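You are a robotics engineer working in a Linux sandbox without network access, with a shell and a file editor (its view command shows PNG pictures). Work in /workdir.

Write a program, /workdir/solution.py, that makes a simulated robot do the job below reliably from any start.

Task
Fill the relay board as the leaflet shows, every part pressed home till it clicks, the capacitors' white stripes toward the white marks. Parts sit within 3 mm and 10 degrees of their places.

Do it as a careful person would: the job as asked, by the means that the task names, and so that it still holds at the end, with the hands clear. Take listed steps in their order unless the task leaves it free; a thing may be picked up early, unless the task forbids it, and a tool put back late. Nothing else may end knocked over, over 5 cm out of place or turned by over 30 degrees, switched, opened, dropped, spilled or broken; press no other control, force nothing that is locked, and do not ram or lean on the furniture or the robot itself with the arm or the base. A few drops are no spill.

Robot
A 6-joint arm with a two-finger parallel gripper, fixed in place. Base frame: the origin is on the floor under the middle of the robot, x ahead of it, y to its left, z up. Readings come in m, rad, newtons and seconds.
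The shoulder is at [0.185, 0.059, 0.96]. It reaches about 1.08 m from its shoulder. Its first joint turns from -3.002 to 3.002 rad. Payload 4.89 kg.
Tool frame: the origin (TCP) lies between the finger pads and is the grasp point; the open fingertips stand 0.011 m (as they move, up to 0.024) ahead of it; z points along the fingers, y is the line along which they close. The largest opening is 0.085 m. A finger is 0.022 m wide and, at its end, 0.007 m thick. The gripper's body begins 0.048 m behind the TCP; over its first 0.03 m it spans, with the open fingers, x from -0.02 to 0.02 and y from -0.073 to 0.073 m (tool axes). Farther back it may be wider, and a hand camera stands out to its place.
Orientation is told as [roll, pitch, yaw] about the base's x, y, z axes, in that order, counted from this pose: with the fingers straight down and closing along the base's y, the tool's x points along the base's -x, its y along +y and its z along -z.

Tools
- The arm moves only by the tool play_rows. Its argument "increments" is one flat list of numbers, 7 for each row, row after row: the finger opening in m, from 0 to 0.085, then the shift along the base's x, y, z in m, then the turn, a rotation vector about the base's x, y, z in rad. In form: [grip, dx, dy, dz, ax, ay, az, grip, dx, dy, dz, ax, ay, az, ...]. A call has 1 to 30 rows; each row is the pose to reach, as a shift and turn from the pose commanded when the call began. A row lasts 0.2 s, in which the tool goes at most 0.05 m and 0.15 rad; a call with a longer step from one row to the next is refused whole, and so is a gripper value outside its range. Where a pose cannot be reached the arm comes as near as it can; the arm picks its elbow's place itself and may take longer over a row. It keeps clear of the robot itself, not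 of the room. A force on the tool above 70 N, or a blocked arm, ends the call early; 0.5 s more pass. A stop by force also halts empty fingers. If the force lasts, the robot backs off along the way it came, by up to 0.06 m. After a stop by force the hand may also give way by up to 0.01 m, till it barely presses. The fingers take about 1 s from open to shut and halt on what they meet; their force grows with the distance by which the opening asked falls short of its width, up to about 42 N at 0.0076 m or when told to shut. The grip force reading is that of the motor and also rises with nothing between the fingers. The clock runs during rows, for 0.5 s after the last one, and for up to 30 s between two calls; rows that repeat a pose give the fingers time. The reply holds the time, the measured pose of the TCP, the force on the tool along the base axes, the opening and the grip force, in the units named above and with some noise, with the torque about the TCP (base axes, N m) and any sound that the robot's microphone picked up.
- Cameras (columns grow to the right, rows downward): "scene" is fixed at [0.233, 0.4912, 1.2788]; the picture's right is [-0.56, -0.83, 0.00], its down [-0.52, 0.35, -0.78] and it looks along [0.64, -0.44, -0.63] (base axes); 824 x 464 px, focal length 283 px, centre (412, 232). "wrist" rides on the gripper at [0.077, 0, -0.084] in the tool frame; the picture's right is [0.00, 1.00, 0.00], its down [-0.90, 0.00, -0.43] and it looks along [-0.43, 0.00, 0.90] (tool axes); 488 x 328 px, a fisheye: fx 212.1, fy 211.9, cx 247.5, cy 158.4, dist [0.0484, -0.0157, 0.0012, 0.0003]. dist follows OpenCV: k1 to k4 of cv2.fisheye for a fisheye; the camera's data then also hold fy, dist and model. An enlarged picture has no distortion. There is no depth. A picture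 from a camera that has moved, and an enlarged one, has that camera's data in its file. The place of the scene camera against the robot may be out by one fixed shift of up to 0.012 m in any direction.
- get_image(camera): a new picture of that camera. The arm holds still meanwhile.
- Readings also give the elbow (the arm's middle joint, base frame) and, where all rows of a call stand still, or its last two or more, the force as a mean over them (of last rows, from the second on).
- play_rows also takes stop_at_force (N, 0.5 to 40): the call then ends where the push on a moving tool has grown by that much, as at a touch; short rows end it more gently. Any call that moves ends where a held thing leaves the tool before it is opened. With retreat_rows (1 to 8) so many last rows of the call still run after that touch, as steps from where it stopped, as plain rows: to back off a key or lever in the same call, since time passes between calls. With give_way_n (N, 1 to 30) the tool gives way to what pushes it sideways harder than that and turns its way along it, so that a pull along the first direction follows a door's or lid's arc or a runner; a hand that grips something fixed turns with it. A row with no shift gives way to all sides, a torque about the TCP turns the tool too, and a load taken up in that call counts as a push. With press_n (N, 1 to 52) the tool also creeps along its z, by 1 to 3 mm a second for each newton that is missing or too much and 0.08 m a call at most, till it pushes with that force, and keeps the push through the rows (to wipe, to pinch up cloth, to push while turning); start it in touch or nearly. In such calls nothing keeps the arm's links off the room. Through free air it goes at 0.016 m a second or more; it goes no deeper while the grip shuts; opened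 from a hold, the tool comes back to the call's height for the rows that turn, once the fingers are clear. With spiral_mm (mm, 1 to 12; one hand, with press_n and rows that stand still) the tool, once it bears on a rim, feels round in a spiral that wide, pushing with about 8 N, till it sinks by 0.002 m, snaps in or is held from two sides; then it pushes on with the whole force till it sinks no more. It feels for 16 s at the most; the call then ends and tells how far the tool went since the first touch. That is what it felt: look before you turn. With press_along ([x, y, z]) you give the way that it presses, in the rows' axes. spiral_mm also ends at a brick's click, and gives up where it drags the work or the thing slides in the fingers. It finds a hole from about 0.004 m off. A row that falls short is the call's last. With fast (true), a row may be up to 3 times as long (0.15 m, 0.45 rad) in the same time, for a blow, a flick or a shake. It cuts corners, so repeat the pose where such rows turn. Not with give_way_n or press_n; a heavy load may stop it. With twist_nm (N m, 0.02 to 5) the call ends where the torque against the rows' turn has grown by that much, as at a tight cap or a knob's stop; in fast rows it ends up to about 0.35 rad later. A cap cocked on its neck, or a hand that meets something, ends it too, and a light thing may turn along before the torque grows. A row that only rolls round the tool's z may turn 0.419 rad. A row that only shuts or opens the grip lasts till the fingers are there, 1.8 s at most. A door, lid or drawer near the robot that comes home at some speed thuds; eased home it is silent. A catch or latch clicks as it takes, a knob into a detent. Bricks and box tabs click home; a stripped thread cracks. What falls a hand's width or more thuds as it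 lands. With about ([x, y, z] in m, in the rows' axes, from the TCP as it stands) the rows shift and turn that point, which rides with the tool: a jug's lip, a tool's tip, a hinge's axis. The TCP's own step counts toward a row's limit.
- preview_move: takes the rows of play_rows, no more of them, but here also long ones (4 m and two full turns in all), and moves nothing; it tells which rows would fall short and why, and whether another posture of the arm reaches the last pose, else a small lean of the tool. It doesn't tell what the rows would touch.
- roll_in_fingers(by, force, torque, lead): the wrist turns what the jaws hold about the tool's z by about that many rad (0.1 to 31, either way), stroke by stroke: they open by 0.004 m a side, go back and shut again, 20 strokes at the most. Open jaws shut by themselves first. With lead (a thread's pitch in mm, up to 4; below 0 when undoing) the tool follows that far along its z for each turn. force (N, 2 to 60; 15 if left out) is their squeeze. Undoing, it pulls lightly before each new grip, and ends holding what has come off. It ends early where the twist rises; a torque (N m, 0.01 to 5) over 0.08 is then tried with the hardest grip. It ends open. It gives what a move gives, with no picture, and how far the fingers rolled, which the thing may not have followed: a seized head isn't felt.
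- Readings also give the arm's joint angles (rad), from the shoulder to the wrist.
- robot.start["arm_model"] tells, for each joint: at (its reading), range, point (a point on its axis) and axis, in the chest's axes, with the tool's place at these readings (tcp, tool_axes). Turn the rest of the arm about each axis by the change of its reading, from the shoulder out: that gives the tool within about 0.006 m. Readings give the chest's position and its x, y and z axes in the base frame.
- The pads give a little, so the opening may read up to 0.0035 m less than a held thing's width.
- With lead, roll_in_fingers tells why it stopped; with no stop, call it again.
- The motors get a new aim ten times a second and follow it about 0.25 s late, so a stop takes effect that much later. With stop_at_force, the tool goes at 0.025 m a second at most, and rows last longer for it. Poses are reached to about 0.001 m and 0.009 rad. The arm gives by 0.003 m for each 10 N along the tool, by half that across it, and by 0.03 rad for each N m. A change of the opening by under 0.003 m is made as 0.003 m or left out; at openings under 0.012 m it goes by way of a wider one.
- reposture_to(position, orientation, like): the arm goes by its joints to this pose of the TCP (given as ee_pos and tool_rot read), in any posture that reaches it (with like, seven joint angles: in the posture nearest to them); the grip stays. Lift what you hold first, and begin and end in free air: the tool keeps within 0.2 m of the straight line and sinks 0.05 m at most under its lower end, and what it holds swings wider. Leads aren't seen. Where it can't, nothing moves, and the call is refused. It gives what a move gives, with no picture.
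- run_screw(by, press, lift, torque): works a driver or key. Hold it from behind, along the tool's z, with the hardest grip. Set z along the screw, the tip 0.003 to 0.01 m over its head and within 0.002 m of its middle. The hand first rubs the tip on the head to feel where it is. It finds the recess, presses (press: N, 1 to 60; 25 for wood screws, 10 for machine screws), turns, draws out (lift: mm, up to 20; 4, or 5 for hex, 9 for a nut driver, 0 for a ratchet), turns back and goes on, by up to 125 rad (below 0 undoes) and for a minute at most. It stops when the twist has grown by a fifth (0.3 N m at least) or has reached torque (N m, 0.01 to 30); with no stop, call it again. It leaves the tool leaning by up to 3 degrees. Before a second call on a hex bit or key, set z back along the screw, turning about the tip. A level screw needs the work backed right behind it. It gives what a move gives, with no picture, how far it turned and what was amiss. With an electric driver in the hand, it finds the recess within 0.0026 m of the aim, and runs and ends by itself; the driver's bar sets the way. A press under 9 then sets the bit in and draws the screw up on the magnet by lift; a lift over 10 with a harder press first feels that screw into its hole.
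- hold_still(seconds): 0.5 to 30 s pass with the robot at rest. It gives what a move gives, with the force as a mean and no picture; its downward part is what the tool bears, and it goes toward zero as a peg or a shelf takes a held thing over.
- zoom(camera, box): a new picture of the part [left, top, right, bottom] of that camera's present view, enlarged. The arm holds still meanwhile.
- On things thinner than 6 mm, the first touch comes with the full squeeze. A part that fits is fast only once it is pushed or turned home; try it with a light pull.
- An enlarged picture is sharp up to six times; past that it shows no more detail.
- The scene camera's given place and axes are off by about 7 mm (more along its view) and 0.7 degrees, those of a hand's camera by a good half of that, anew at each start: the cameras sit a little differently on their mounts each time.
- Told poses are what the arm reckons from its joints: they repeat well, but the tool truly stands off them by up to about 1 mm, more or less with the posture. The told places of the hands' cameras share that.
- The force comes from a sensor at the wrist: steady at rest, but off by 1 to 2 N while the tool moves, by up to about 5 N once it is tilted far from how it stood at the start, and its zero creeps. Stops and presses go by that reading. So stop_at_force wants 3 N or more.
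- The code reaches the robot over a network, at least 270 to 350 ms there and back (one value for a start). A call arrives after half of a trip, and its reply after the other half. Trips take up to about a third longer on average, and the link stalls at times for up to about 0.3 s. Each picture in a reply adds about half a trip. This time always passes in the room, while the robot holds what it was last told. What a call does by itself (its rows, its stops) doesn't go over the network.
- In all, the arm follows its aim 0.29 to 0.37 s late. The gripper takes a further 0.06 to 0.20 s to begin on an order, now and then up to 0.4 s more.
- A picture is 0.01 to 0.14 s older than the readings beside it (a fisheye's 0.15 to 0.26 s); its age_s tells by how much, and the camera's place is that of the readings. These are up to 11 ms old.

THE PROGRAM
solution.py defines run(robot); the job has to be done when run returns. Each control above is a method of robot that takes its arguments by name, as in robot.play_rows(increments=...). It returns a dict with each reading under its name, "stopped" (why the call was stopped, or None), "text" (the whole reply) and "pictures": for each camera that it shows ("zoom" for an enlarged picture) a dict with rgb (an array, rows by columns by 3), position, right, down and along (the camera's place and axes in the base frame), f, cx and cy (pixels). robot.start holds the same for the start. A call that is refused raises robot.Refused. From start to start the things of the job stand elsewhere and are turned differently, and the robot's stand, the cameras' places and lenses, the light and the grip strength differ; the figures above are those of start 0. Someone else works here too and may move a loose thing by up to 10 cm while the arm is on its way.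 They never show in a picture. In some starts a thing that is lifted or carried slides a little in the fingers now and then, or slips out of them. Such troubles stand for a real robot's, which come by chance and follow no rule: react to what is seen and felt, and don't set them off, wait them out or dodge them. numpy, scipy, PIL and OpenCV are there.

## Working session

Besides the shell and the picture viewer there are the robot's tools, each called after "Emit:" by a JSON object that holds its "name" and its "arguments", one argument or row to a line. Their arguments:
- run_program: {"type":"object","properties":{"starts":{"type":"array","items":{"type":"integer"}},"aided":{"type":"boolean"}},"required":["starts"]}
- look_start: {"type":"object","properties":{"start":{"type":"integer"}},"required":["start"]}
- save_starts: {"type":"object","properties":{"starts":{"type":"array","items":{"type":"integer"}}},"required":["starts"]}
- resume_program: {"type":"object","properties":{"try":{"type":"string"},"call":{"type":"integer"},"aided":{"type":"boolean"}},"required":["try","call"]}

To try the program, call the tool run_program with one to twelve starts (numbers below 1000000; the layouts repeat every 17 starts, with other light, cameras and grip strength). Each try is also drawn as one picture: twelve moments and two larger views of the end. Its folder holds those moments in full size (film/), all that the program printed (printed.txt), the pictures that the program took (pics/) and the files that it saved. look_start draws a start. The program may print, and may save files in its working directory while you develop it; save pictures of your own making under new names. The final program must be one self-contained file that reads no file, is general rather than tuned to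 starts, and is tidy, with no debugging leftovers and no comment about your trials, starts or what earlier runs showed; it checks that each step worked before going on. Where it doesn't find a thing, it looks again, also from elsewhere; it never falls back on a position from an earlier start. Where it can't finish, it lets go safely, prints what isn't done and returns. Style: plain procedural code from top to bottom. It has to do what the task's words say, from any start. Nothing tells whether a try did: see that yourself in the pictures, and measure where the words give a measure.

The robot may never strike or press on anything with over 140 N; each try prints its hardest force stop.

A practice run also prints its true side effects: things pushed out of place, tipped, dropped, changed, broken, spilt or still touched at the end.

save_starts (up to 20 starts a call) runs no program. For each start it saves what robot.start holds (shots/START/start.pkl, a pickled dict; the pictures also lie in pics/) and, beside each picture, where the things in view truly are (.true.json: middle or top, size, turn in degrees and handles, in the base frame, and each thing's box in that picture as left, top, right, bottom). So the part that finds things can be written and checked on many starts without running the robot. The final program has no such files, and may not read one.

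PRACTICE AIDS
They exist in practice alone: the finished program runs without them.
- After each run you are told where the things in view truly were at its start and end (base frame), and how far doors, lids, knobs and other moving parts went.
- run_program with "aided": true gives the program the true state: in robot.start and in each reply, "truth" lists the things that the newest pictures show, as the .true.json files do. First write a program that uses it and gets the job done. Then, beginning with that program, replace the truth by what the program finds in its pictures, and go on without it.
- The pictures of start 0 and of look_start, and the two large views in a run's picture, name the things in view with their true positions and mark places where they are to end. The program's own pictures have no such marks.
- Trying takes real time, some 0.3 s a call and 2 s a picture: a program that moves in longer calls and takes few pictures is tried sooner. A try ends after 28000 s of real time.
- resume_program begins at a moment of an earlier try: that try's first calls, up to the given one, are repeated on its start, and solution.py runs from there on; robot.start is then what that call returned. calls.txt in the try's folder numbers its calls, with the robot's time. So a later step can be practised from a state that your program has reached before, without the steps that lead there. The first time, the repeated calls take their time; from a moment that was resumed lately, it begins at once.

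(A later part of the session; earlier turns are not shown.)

```bash
cd /workdir; wc -l src/*.py; ls dev old runs | head -150
```

```text
   84 src/a_head.py
  133 src/b_shape.py
  114 src/c_model.py
   25 src/c_rig.py
   97 src/d_edge.py
  106 src/e_colour.py
  264 src/f_find.py
  124 src/g_arm.py
   92 src/h_room.py
  170 src/i_look.py
  235 src/j_plan.py
  179 src/k_handle.py
   61 src/l_main.py
 1684 total
dev:
ba0.py
base0.py
base1.py
board0.pkl
boards.pkl
build.sh
cal0.pkl
dbg.py
e1.py
e2.py
e3.py
e4.py
e5.py
e6.py
e7.py
fake.py
hl.py
holds14.pkl
ins.py
lib.py
m_board.py
m_foam.py
m_grip.py
m_parts.py
mont.py
mosaic.py
only.py
ortho.py
parts0.pkl
show.py
t1.py
t10.py
t11.py
t12.py
t13.py
t14.py
t15.py
t16.py
t17.py
t18.py
t19.py
t2.py
t20.py
t21.py
t22.py
t23.py
t24.py
t25.py
t26.py
t27.py
t28.py
t29.py
t3.py
t30.py
t31.py
t32.py
t33.py
t34.py
t35.py
t36.py
t37.py
t38.py
t4.py
t5.py
t6.py
t7.py
t8.py
t9.py
truth.pkl
ve.py
vh.py
vl.py
world0.pkl
world1.pkl
world10.pkl
world11.pkl
world12.pkl
world13.pkl
world14.pkl
world15.pkl
world16.pkl
world2.pkl
world3.pkl
world4.pkl
world5.pkl
world6.pkl
world7.pkl
world8.pkl
world9.pkl

old:
src_015

runs:
002_start0
003_start0
004_start0
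005_start0
006_start0
006_start1
006_start2
006_start3
006_start4
006_start5
006_start6
006_start7
006_start8
007_start10
007_start11
007_start12
007_start13
007_start14
007_start15
007_start16
007_start9
008_start0
009_start0
009_start1
009_start2
009_start3
009_start4
009_start5
009_start6
009_start7
010_start10
010_start11
010_start12
010_start13
010_start14
010_start15
010_start16
010_start8
010_start9
011_start0
011_start1
011_start2
011_start3
011_start4
011_start5
011_start6
011_start7
012_start0
012_start7
013_start0
013_start1
013_start2
013_start7
013_start8
013_start9
```

```bash
cd /workdir; cat src/a_head.py src/b_shape.py src/c_model.py src/c_rig.py
```

```text
"""Fill the relay board: find each part, stand it up, set it in its socket and press it home.

Lengths are in millimetres, angles in radians, and poses are 4 x 4 matrices.
"""
from types import SimpleNamespace as Record

import cv2
import numpy as np
from scipy.spatial.transform import Rotation

cv2.setNumThreads(1)


# ---------------------------------------------------------------- geometry

X, Y, Z = np.eye(3)
DEG = np.pi / 180


def dot(a, b):
    return np.einsum("...i,...i", a, b)


def unit(v):
    return v / np.sqrt(dot(v, v) + 1e-18)[..., None]


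def turn(vector):
    return Rotation.from_rotvec(vector).as_matrix()


def turn_between(a, b):
    """Rotation vector that takes the orientation of pose a to that of pose b."""
    return Rotation.from_matrix(b[:3, :3] @ a[:3, :3].T).as_rotvec()


def pose(position=(0, 0, 0), axes=None):
    result = np.eye(4)
    result[:3, 3] = position
    if axes is not None:
        result[:3, :3] = axes
    return result


def inverse(a):
    return np.linalg.inv(a)


def apply(a, points):
    return np.asarray(points) @ a[:3, :3].T + a[:3, 3]


def shifted(a, vector):
    return pose(vector) @ a


def nudged(a, twist):
    """Pose a after a small shift and turn that are given in its own axes."""
    return a @ pose(twist[:3], turn(twist[3:]))


def twist_between(a, b):
    change = inverse(a) @ b
    return np.r_[change[:3, 3], Rotation.from_matrix(change[:3, :3]).as_rotvec()]


def distance(a, b):
    return np.linalg.norm(a[:3, 3] - b[:3, 3])


def angle(a, b):
    return np.linalg.norm(turn_between(a, b))


def corners(low, high):
    return np.array(np.meshgrid(*zip(low, high))).reshape(3, -1).T


def span(start, end, step):
    """Middles of equal pieces, each about one step long."""
    count = max(1, round(abs(end - start) / step))
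    return start + (np.arange(count) + 0.5) * (end - start) / count


# ---------------------------------------------------------------- shapes

def block(colour, x, y, z, width, depth, height, rounding=0.0):
    """A box centred on x, y that rises from z. One without thickness is a printed mark."""
    low = np.array([x - width / 2, y - depth / 2, z], float)
    return Record(colour=colour, low=low, high=low + [width, depth, height], rounding=rounding, barrel=False)


def barrel(colour, x, y, z, diameter, height, rounding=0.0):
    solid = block(colour, x, y, z, diameter, diameter, height, rounding)
    solid.barrel = True
    return solid


def block_edges(solid, step):
    """Rows of point, tangent, the two face normals, rounding and side for the edges of a box."""
    rows, axes = [], np.eye(3)
    low, high = solid.low + solid.rounding, solid.high - solid.rounding
    flat = high - low < 1e-6
    for i in np.flatnonzero(high - low > 1.9):
        j, k = (i + 1) % 3, (i + 2) % 3
        for sj in (-1, 1):
            for sk in (-1, 1):
                first, second = sj * axes[j], sk * axes[k]
                if flat[j] or flat[k]:
                    first = second = first if flat[j] else second
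                    if first @ (low + high + Z) < 0:
                        continue
                for along in span(low[i] + 0.3, high[i] - 0.3, step):
                    point = np.zeros(3)
                    point[[i, j, k]] = along, (high if sj > 0 else low)[j], (high if sk > 0 else low)[k]
                    rows.append([*point, *axes[i], *first, *second, solid.rounding, 0])
    return rows


def barrel_edges(solid, step):
    """The same for the rims and the two side outlines of a cylinder."""
    rows, middle, radius = [], (solid.low + solid.high) / 2, (solid.high[0] - solid.low[0]) / 2
    flat = solid.high[2] == solid.low[2]
    for z, face, rounding in ((solid.low[2], -Z, 0), (solid.high[2] - solid.rounding, Z, solid.rounding))[int(flat):]:
        for a in span(0, 2 * np.pi, step / radius):
            out = np.array([np.cos(a), np.sin(a), 0])
            point = np.r_[middle[:2], z] + out * (radius - rounding)
            rows.append([*point, *np.cross(Z, out), *(face if flat else out), *face, rounding, 0])
    if not flat:
        for z in span(solid.low[2] + 1, solid.high[2] - 1 - solid.rounding, step):
            rows += [[*middle[:2], z, *Z, *Z, *Z, radius, side] for side in (-1, 1)]
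    return rows


def shape(solids, step=1.5, paint=()):
    """Solids in one frame, with points along their edges. Paint colours the surfaces within it."""
    rows = [np.reshape((barrel_edges if s.barrel else block_edges)(s, step), (-1, 14)) for s in solids]
    owner = np.concatenate([np.full(len(r), i) for i, r in enumerate(rows)])
    low, high = np.array([s.low for s in solids]), np.array([s.high for s in solids])
    size = high.max(0) - low.min(0)
    return Record(solids=solids, paint=[*solids, *paint], edges=np.vstack(rows), owner=owner, lows=low, highs=high,
                  low=low.min(0), high=high.max(0), middle=low.min(0) + size / 2, radius=np.linalg.norm(size) / 2,
                  body=np.array([s.colour == solids[0].colour for s in solids])[owner],
                  barrels=np.array([s.barrel for s in solids]))


def surface(solids, step):
    """Points spread over the surfaces of solids."""
    points = []
    for solid in solids:
        counts = np.ceil((solid.high - solid.low) / step).astype(int) + 1
        cube = np.stack(np.meshgrid(*(np.linspace(-1, 1, n) for n in counts)), -1).reshape(-1, 3)
        cube = cube[abs(cube).max(1) == 1]
        if solid.barrel:
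            cube[:, :2] = unit(cube[:, :2]) * abs(cube[:, :2]).max(1, keepdims=True)
        points.append((solid.low + solid.high + cube * (solid.high - solid.low)) / 2)
    return np.vstack(points)


def cast(form, origins, rays, inset=0.0):
    """For each solid and ray, how far the ray runs before it enters; infinite where it misses."""
    origins, rays = (np.ascontiguousarray(a.T, np.float32) for a in np.broadcast_arrays(origins, rays + 1e-9))
    lows, highs = (a.astype(np.float32)[..., None] for a in (form.lows + inset, form.highs - inset))
    a, b = (lows - origins) / rays, (highs - origins) / rays
    enter, leave = np.minimum(a, b).max(1), np.maximum(a, b).min(1)
    for i in np.flatnonzero(form.barrels):
        offset, flat = origins[:2] - (lows[i, :2] + highs[i, :2]) / 2, rays[:2]
        square = (flat ** 2).sum(0)
        middle = -(offset * flat).sum(0) / square
        room = ((highs[i, 0] - lows[i, 0]) / 2) ** 2 - ((offset + middle * flat) ** 2).sum(0)
        half = np.sqrt(np.maximum(room, 0) / square)
        enter[i] = np.maximum(enter[i], middle - half)
        leave[i] = np.where(room > 0, np.minimum(leave[i], middle + half), -1)
    return np.where((leave >= enter - 1e-6) & (leave > 0) & (highs >= lows).all(1), enter, np.inf)


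def in_the_way(things, point, radius, views):
    """Those solids of the things that may hide some of the space round a point from the views."""
    result = []
    for form, at in things:
        start, *eyes = apply(inverse(at), [point, *(view.camera[:3, 3] for view in views)])
        near = (cast(form, start, np.array(eyes) - start, -radius) < 1).any(1)
        if near.any():
            result.append((Record(lows=form.lows[near], highs=form.highs[near], barrels=form.barrels[near]), at))
    return result


def hidden(points, eye, things):
    """Which of the points lie behind one of the things, each a shape with its pose."""
    result = np.zeros(len(points), bool)
    for form, at in things:
        result |= cast(form, (points - at[:3, 3]) @ at[:3, :3], (eye - points) @ at[:3, :3], 0.3).min(0) < 1
    return result


def seen_edges(form, eye):
    """Edge points of a shape that face an eye in its own frame.

    Gives their numbers, places, tangents and outward directions, and which are outlines.
    """
    point, tangent, first, second = (form.edges[:, i:i + 3] for i in (0, 3, 6, 9))
    radius, side = form.edges[:, 12], form.edges[:, 13]
    sight = unit(eye - point)
    facing_first, facing_second = dot(first, sight) > 0.03, dot(second, sight) > 0.03
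    across = unit(np.cross(tangent, sight))
    across *= np.where(side != 0, side, np.sign(dot(across, first + second)))[:, None]
    outline = (facing_first != facing_second) | (side != 0)
    outward = np.where(outline[:, None], across, unit(first + second))
    point = point + radius[:, None] * outward
    index = np.flatnonzero(facing_first | facing_second | (side != 0))
    start = point[index] + 0.05 * outward[index]
    blocked = cast(form, start, eye - start, 0.1) < 1
    blocked[form.owner[index], np.arange(len(index))] = False
    index = index[~blocked.any(0)]
    return index, point[index], tangent[index], outward[index], outline[index]


# ---------------------------------------------------------------- the things of the job
# A part's frame lies in the middle of its body's underside, with the axes that it has when seated.
# The board's frame lies on the table under its middle: x to the right, y to the back.

def relay(colour):
    pins = [block("metal", side * x, y, -8, 4.9, 1.6, 8) for side in (-1, 1) for x, y in ((6.8, 8), (4.25, -8))]
    return [block(colour, 0, 0, 4, 21.3, 27.7, 30.8, 1), block("black", 0, 0, 0, 22, 27.9, 5.1, 0.5), *pins,
            block("white", 0, -9.2, 34.8, 10, 3.6, 0)]


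def fuse(colour):
    return [block(colour, 0, 0, 0, 9, 29, 20.9, 0.9), *(block("metal", 0, y, -12, 1.4, 8.2, 12) for y in (-8, 8))]


def timer(colour):
    return [block(colour, 0, 0, 0, 50, 15.9, 37.9, 1.2), block("metal", -8.7, 0, -8, 23.3, 1.6, 8),
            block("metal", 14.4, 0, -8, 11.3, 1.6, 8), block("red", 18.4, 0, 37.9, 8.3, 11.2, 0)]


def capacitor(colour):
    return [barrel(colour, 0, 0, 0, 25.1, 40.1, 1.9), barrel("metal", 0, 0, 40.1, 19.1, 0),
            block("white", 0, -11.1, 1.3, 10.1, 1, 36.8), block("white", 0, -10.5, 40.2, 10.1, 3.1, 0),
            *(block("metal", x, 0, -6, 2.1, 2.1, 6) for x in (-5, 5))]


def plug(colour, ways):
    width = 7.62 * ways + 1.8
    holes = [block("black", 7.62 * (i - ways / 2 + 0.5), y, 4.9, 4.4, 0, 6) for i in range(ways) for y in (-7.6, 7.6)]
    return [block(colour, 0, 0, 0, width, 15.2, 18.9, 0.9), block("metal", 0, 0, -7.5, width - 3.7, 7, 7.5), *holes]


def heat_sink(colour):
    fins = [block(colour, x, 0, 0, 2, 25, 30) for x in (-9.9, -3.3, 3.3, 9.9)]
    return [*fins, block(colour, 0, 0, 0, 19.8, 10.6, 30), *(block("black", 0, 0, z, 15.7, 5.7, 0) for z in (0, 30))]


def knob(colour):
    return [barrel(colour, 0, 0, 0, 20.5, 17.5, 0.4)]


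def cover(colour):
    return [block(colour, 0, 0, 0, 95.1, 40.9, 37.3, 1.5)]


def board():
    top = 16.6
    solids = [block("board", 0, 0, top - 1.6, 289.1, 199.2, 1.6), block("metal", 0, 0, 0, 308.9, 219, 4.9),
              block("black", -78, 0, top, 96, 42.1, 2.2), block("grey", -78, 0, top + 2.2, 88.3, 34.4, 10.5),
              block("grey", 98, 68, top, 54.4, 14.5, 8.8), block("black", 89.3, 68, top + 8.8, 24.6, 2.3, 0),
              block("black", 112.4, 68, top + 8.8, 12.8, 2.3, 0),
              block("black", 117, 0, top, 23.7, 13.6, 3.5), block("black", 117, 0, top + 3.5, 14.85, 4.85, 18.6)]
    for x in (-117, -71, -25, 21):
        solids.append(block("grey", x, 68, top, 27.5, 32.35, 8.8))
        solids += [block("black", x + side * dx, 68 + dy, top + 8.8, 6.5, 2.2, 0)
                   for side in (-1, 1) for dx, dy in ((6.8, 8), (4.25, -8))]
    solids += [block("black", x, y, top + 12.7, 2.2, 9.7, 0) for x in FUSE_PLACES for y in (-8, 8)]
    for x in (12, 62):
        solids.append(block("grey", x, 0, top, 27.4, 27.4, 7.3))
        solids += [block("black", x + dx, 0, top + 7.3, 3.7, 3.7, 0) for dx in (-5, 5)]
    for x, width in ((-118, 20.35), (-68, 28), (-8, 35.65)):
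        solids += [block("green", x, -66, top, width, 14.2, 8.8), block("black", x, -66, top + 8.8, width - 5, 9.3, 0)]
    for x in (58, 113):
        solids += [barrel("metal", x, -66, top, 21.6, 8.6), barrel("metal", x, -66, top + 8.6, 5.8, 15)]
    return solids


def foam(pockets):
    return [block("pink", 0, 0, 0, 196.3, 124.3, 18), *(block("black", x, y, 18, w, d, 0) for x, y, w, d in pockets)]


def new_part(name, step, solids, socket, pockets=(), rests=(X,), turns=1, depth=None, paint=(), push=16):
    """A part with its step in the leaflet, its socket (x, y, seat height) and its pockets (foam, x, y).

    rests are axes of the part that may point up where it lies, turns tells how many ways round it fits,
    depth how far it goes in, and push the force that starts it. Without pins, its two ends look alike.
    """
    form, body = shape(solids, 1.2, paint), shape([s for s in solids if s.colour != "metal"], 99)
    ways = np.array([pose(body.middle, turn(Z * 2 * np.pi * i / turns) @ turn(X * np.pi * end)) @ pose(-body.middle)
                     for i in range(turns) for end in range(1 if pockets else 2)])
    return Record(name=name, step=step, colour=solids[0].colour, form=form, coarse=shape(solids, 3, paint),
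                  low=body.low, high=body.high, middle=body.middle, barrel=solids[0].barrel, skin=surface(solids, 4),
                  socket=pose(socket), pockets=pockets, rests=rests, ways=ways, depth=depth or -form.low[2], push=push,
                  at=None, last_seen=None, home=False, bad_grips=[])


def leaflet_parts():
    """The parts in the order of the leaflet's steps."""
    across = (-72.9, -24.3, 24.3, 72.9)
    rolls = [turn(Z * a * DEG) @ -Y for a in (0, 120, 240)]
    stripe = [block("white", 0, -12.4, 1.3, 10.1, 2, 36.8)]
    parts = [new_part(f"{colour} relay", 2, relay(colour), (x, 68, 25.4), [(0, p, 36) for p in across])
             for colour, x in zip(("orange", "blue", "blue", "orange"), (-117, -71, -25, 21))]
    parts += [new_part(f"{colour} fuse", 3, fuse(colour), (x, 0, 29.3), [(0, p, -36) for p in across], turns=2)
              for colour, x in zip(("yellow", "green", "red", "blue"), FUSE_PLACES)]
    parts.append(new_part("fuse cover", 4, cover("clear"), (-78, 0, 18.8), (), (Z,), 2, 31.4))
    parts.append(new_part("heat sink", 5, heat_sink("gold"), (117, 0, 20.1), (), (X, Y), 2, 18.6))
    parts += [new_part("capacitor", 5, capacitor("purple"), (x, 0, 23.9), [(1, -72.9, 36), (1, 72.9, 36)], rolls,
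                       paint=stripe, push=27) for x in (12, 62)]
    parts.append(new_part("timer", 5, timer("cream"), (98, 68, 25.4), [(1, 0, 36)], (Y,)))
    parts += [new_part(f"{colour} knob", 6, knob(colour), (x, -66, 26), (), (Z,), 18, 14)
              for colour, x in (("red", 58), ("white", 113))]
    parts += [new_part(f"{ways}-way plug", 6, plug("green", ways), (x, -66, 25.4), [(1, p, -36)], (Y,), 2)
              for ways, x, p in ((2, -118, 72.9), (3, -68, -72.9), (4, -8, 0))]
    return parts


FUSE_PLACES = (-110.7, -88.9, -67.1, -45.3)
BOARD = shape(board(), 3)
LEAFLET = shape([block("paper", 0, 0, 0, 421, 1, 302)], 6)
FOAMS = (shape(foam([(x, *rest) for x in (-72.9, -24.3, 24.3, 72.9) for rest in ((36, 19.3, 18.55), (-36, 2.4, 25))]), 2),
         shape(foam([(-72.9, 36, 12.9, 2.9), (0, 36, 40.9, 2.55), (72.9, 36, 12.9, 2.9),
                     (-72.9, -36, 21.6, 7.75), (0, -36, 29.3, 7.75), (72.9, -36, 14.1, 7.75)]), 2))


# ---------------------------------------------------------------- the hand, in the tool's frame

FINGER = shape([block("black", 0, thickness / 2, -start, width, thickness, start - end)
                for width, thickness, start, end in ((22, 7.5, 38, 0), (22, 13, 38, 13), (28, 33, 60, 33))], 99)
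HAND = [block("black", 0, 0, -100, 40, 142, 52), barrel("black", 0, 0, -160, 78, 72),
        block("black", -40, 0, -115, 28, 34, 38), block("black", 83, 0, -113, 37, 30, 36),
        block("black", 55, 0, -135, 50, 20, 35), barrel("black", 0, 0, -295, 84, 135)]
FINGER_POINTS = corners(FINGER.lows[0], FINGER.highs[0]), surface(FINGER.solids, 4)
HAND_POINTS = np.vstack([corners(s.low, s.high) for s in HAND if not s.barrel]), surface(HAND, 12)


def fingertip(opening):
    """How far the fingertips stand ahead of the TCP."""
    return np.sqrt(57.5 ** 2 - (opening / 2 - 5.7) ** 2) - 33


def finger_poses(tools, opening):
    """Poses of the two fingers, each with its origin at the inner edge of its tip."""
    offset = np.stack(np.broadcast_arrays(0, opening / 2, fingertip(opening), 1), -1)[..., None]
    fingers = [tools * [1, 1, 1, 1], tools * [-1, -1, 1, 1]]
    for finger in fingers:
        finger[..., 3:] = finger @ offset
    return fingers
```

```bash
cd /workdir; cat src/d_edge.py src/e_colour.py
```

```text
# ---------------------------------------------------------------- fitting shapes to pictures

def project(view, points):
    """Pixel places (column, row) and depths of points in the base frame."""
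    local = (points - view.camera[:3, 3]) @ view.camera[:3, :3]
    depth = np.maximum(local[..., 2], 1.0)
    return view.f * local[..., :2] / depth[..., None] + view.centre, depth


def inside(view, pixels, margin=2):
    return ((pixels > margin) & (pixels < np.array(view.rgb.shape[1::-1]) - 1 - margin)).all(-1)


def sample(image, pixels):
    flat = pixels.reshape(len(pixels), -1, 2).astype(np.float32)
    values = cv2.remap(image, flat, None, cv2.INTER_LINEAR, borderMode=cv2.BORDER_REPLICATE)
    return values.reshape(pixels.shape[:-1] + image.shape[2:])


def edge_strength(view, pixels, along, across, offsets):
    """Contrast across lines through the pixels, at the given offsets, whatever the brightness."""
    line = (pixels + offsets[:, None, None] * across).astype(np.float32)
    step = (2.5 * along).astype(np.float32)
    profile = sum(sample(view.smooth, line + k * step) for k in (-1, 0, 1))
    level = profile.mean(0)
    slope = np.gradient(profile, axis=0) / (level + level.mean(1, keepdims=True) + 60)
    grey = (slope[..., 0] + slope[..., 1] + slope[..., 2]) ** 2 / 9
    power = 3 * (slope[..., 0] ** 2 + slope[..., 1] ** 2 + slope[..., 2] ** 2) - 8 * grey
    return np.sqrt(np.maximum(power, 0)).T * 2 / (offsets[1] - offsets[0])


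def match_edges(form, at, view, reach, others=(), tinted=False):
    """Pair the visible edge points of a shape with picture edges no more than reach away.

    If tinted, the outline of the shape's body prefers edges where the body's colour ends.
    """
    eye = view.camera[:3, 3]
    index, local, tangent, outward, outline = seen_edges(form, apply(inverse(at), eye))
    world = apply(at, local)
    pixels, depth = project(view, world)
    keep = inside(view, pixels, 5) & ~hidden(world, eye, [*view.hand, *others])
    if keep.sum() < 3:
        return None
    index, local, tangent, outward, outline, world, pixels, depth = (
        a[keep] for a in (index, local, tangent, outward, outline, world, pixels, depth))
    along = unit(project(view, world + 0.1 * tangent @ at[:3, :3].T)[0] - pixels)
    across = along[:, ::-1] * [-1, 1]
    scale = depth / view.f
    limit = max(reach / np.median(scale), 1.6)
    offsets = np.linspace(-1, 1, 2 * int(min(limit, 11) + 2) + 1) * (limit + 1.5)
    strength = edge_strength(view, pixels, along, across, offsets)
    left, middle, right = strength[:, :-2], strength[:, 1:-1], strength[:, 2:]
    merit = np.sqrt(middle) * np.exp(-0.7 * (offsets[1:-1] / limit) ** 2) * ((middle >= left) & (middle >= right))
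    if tinted:
        out = np.sign(dot(project(view, world + outward @ at[:3, :3].T)[0] - pixels, across))[:, None]
        line = pixels[:, None] + offsets[None, 1:-1, None] * across[:, None]
        within, without = (sample(colour_map(view, form.solids[0].colour), line + (side * out * across)[:, None])
                           for side in (-2.5, 2.5))
        body = outline & form.body[index]
        merit[body] *= 0.3 + np.clip(within - without, 0, 1)[body]
    best = np.arange(len(index)), merit.argmax(1)
    left, middle, right = left[best], middle[best], right[best]
    fraction = np.clip(0.5 * (right - left) / np.maximum(2 * middle - left - right, 1e-6), -0.5, 0.5)
    error = (offsets[1:-1][best[1]] + fraction * (offsets[1] - offsets[0])) * scale
    clarity = np.where(merit[best] > 0, middle ** 2 / (middle ** 2 + 0.035 ** 2), 0)
    slant = dot(pixels - view.centre, across) / view.f
    normal = np.c_[across, -slant] @ view.camera[:3, :3].T
    soft = ~outline & (form.edges[index, 12] > 0)
    return Record(index=index, local=local, world=world, pixels=pixels, normal=normal, error=error, scale=scale,
                  clarity=clarity, weight=clarity * np.where(soft, 0.2, 1.0), soft=soft)


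def solve(rows, errors, weights, tolerance, stiffness, pull):
    """Robust least squares, with a spring of the given stiffness that pulls toward a prior."""
    step = np.zeros(rows.shape[1])
    for widen in (2.0, 1.3, 1.0, 1.0):
        w = weights / (1 + ((errors - rows @ step) / (tolerance * widen)) ** 2) ** 2
        step = np.linalg.solve((rows.T * w) @ rows + stiffness, (rows.T * w) @ errors + stiffness @ pull)
    return step


def refine(form, at, views, reaches, give, others=(), prior=None):
    """Slide a shape onto the picture edges. give is the 6 x 6 stiffness that holds it to the prior."""
    prior = at if prior is None else prior
    for reach in reaches:
        matches = [m for m in (match_edges(form, at, v, reach, others, reach > 2) for v in views) if m]
        if not matches:
            break
        normal = np.vstack([m.normal for m in matches]) @ at[:3, :3]
        local = np.vstack([m.local for m in matches])
        error, weight, scale = (np.concatenate([getattr(m, k) for m in matches]) for k in ("error", "weight", "scale"))
        rows = np.c_[normal, np.cross(local, normal)]
        at = nudged(at, solve(rows, error, weight, np.maximum(0.5 * reach, 0.8 * scale), give,
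                              twist_between(at, prior)))
    return at


# ---------------------------------------------------------------- colours

TABLE_TINT = np.array([1.22, 1.0, 0.76], np.float32)
TINTS = {  # hue and its spread in degrees, least and greatest saturation
    "blue": (111, 16, 0.10, 1), "purple": (75, 17, 0.10, 1), "board": (195, 9, 0.12, 1), "green": (212, 17, 0.13, 1),
    "yellow": (276, 11, 0.34, 1), "gold": (283, 11, 0.38, 1), "orange": (305, 13, 0.45, 1), "red": (328, 12, 0.38, 1),
    "pink": (332, 14, 0.09, 0.36), "table": (301, 12, 0.17, 0.42), "cream": (285, 50, -1, 0.17),
    "white": (0, 360, -1, 0.15), "paper": (0, 360, -1, 0.16), "clear": (295, 40, -1, 0.22)}
PALE = ["metal", "grey", "black", "board", "pink", "cream", "white", "clear"]
LIKE = {"green": ["board"], "red": ["pink"], "yellow": ["gold"], "gold": ["yellow"],
        "cream": PALE, "white": PALE, "paper": PALE, "clear": PALE + list(TINTS)}
cameras = Record(white={"wrist": np.ones(3, np.float32), "scene": np.ones(3, np.float32)}, mount=None)


def ramp(value, width):
    return np.clip(0.5 + value / width, 0, 1)


def colour_map(view, colour):
    """For each pixel, from 0 to 1, how much it looks like this colour."""
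    if "hue" not in view.maps:
        red, green, blue = np.moveaxis(view.smooth / cameras.white[view.source], 2, 0)
        level = np.maximum(np.maximum(red, green), blue) + 10
        size, hue = cv2.cartToPolar((red - green) * 0.707, (2 * blue - red - green) * 0.408, angleInDegrees=True)
        view.maps.update(hue=hue, saturation=size / level)
    if colour not in view.maps:
        hue, spread, least, most = TINTS[colour]
        saturation = view.maps["saturation"]
        off = abs((view.maps["hue"] - hue + 180) % 360 - 180) * (saturation > 0.07)
        view.maps[colour] = (ramp(spread - off, 8) * ramp(saturation - least, 0.1)
                             * ramp(most - saturation, 0.12)).astype(np.float32)
    return view.maps[colour]


def grid(frame, xs, ys, z):
    """Points in a level plane, by rows and columns, given in a frame that lies on the table."""
    return apply(frame, np.stack([*np.meshgrid(xs, ys), np.full((len(ys), len(xs)), z)], -1))


def shadow(view, things, colours=None, margin=3):
    """Mask of the pixels that these things take up; with colours, only their solids of those colours."""
    mask = np.zeros(view.rgb.shape[:2], np.uint8)
    for form, at in things:
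        for solid in form.solids:
            if colours is None or solid.colour in colours:
                pixels, depth = project(view, apply(at, corners(solid.low, solid.high)))
                if (depth > 20).sum() > 2:
                    hull = cv2.convexHull(pixels[depth > 20].clip(-9e3, 9e3).round().astype(np.int32))
                    cv2.fillConvexPoly(mask, hull, 1)
    return cv2.dilate(mask, np.ones((2 * margin + 1,) * 2, np.uint8))


def mark_changes(view, before, known):
    """Give a view the colour "changed" where it differs from an earlier one, other than by the known things."""
    square = before.point + corners([-150, -150, 0], [150, 150, 0])[::2][:4]
    warp = cv2.getPerspectiveTransform(*(project(v, square)[0].astype(np.float32) for v in (before, view)))
    earlier = cv2.warpPerspective(before.smooth, warp, view.rgb.shape[1::-1], borderMode=cv2.BORDER_REPLICATE)
    ratio = np.log((view.smooth + 12) / (earlier + 12))
    ratio -= np.median(ratio, (0, 1))
    change = np.ptp(ratio, axis=2) + np.maximum(ratio.mean(2), -0.3 * ratio.mean(2))
    view.maps["changed"] = (ramp(change - 0.2, 0.2) * (1 - shadow(view, known))).astype(np.float32)


def from_above(views, colour, points, known=()):
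    """How much each point of a grid has this colour in the views, and how many views show it."""
    total, count, most = np.zeros((3, *points.shape[:2]), np.float32)
    for view in views:
        pixels = project(view, points)[0]
        masked = shadow(view, view.hand) | shadow(view, known, [colour, "paper", *LIKE.get(colour, [])], 1)
        seen = inside(view, pixels) & (sample(masked, pixels) == 0)
        level = seen * sample(colour_map(view, colour), pixels)
        total, count, most = total + level, count + seen, np.maximum(most, level)
    return 0.7 * total / np.maximum(count, 1) + 0.3 * most, count


def rectangles(level, seen, step, width, depth, turns):
    """How much brighter than its rim a rectangle is about each cell, at the best of these turns."""
    half = int(np.hypot(width, depth) / 2 / step + 12 / step)
    x, y = np.meshgrid(*[np.arange(-half, half + 1) * step] * 2)
    scores = []
    for a in turns:
        out = np.maximum(abs(x * np.cos(a) + y * np.sin(a)) - width / 2, abs(y * np.cos(a) - x * np.sin(a)) - depth / 2)
        means = []
        for region in ((out < 0) & (out > -25), (out > 2) & (out < 12)):
            kernel = (region / region.sum()).astype(np.float32)
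            share = cv2.filter2D(seen.astype(np.float32), -1, kernel, borderType=cv2.BORDER_CONSTANT)
            total = cv2.filter2D(level * seen, -1, kernel, borderType=cv2.BORDER_CONSTANT)
            means.append((total / np.maximum(share, 0.05), share))
        scores.append((means[0][0] - means[1][0]) * np.minimum(1, 1.3 * means[0][1]) * (means[1][1] > 0.2))
    return np.max(scores, 0), np.asarray(turns)[np.argmax(scores, 0)]


def find_rectangles(views, colour, frame, reach, size, turns, known=(), step=3.0, most=1):
    """Poses and contrasts of the best level rectangles of this colour within reach of a frame's origin."""
    xs, ys = (np.arange(-r - size[0] * 0.7, r + size[0] * 0.7, step) for r in reach)
    level, count = from_above(views, colour, grid(frame, xs, ys, size[2]), known)
    score, turned = rectangles(level, count > 0, step, *size[:2], turns)
    score *= (abs(xs) < reach[0]) & (abs(ys) < reach[1])[:, None]
    found = []
    for _ in range(most):
        row, column = np.unravel_index(score.argmax(), score.shape)
        found.append((frame @ pose([xs[column], ys[row], 0], turn(Z * turned[row, column])), score.max()))
        score[np.hypot(xs - xs[column], ys[:, None] - ys[row]) < 0.75 * size[1]] = -1
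    return found
```

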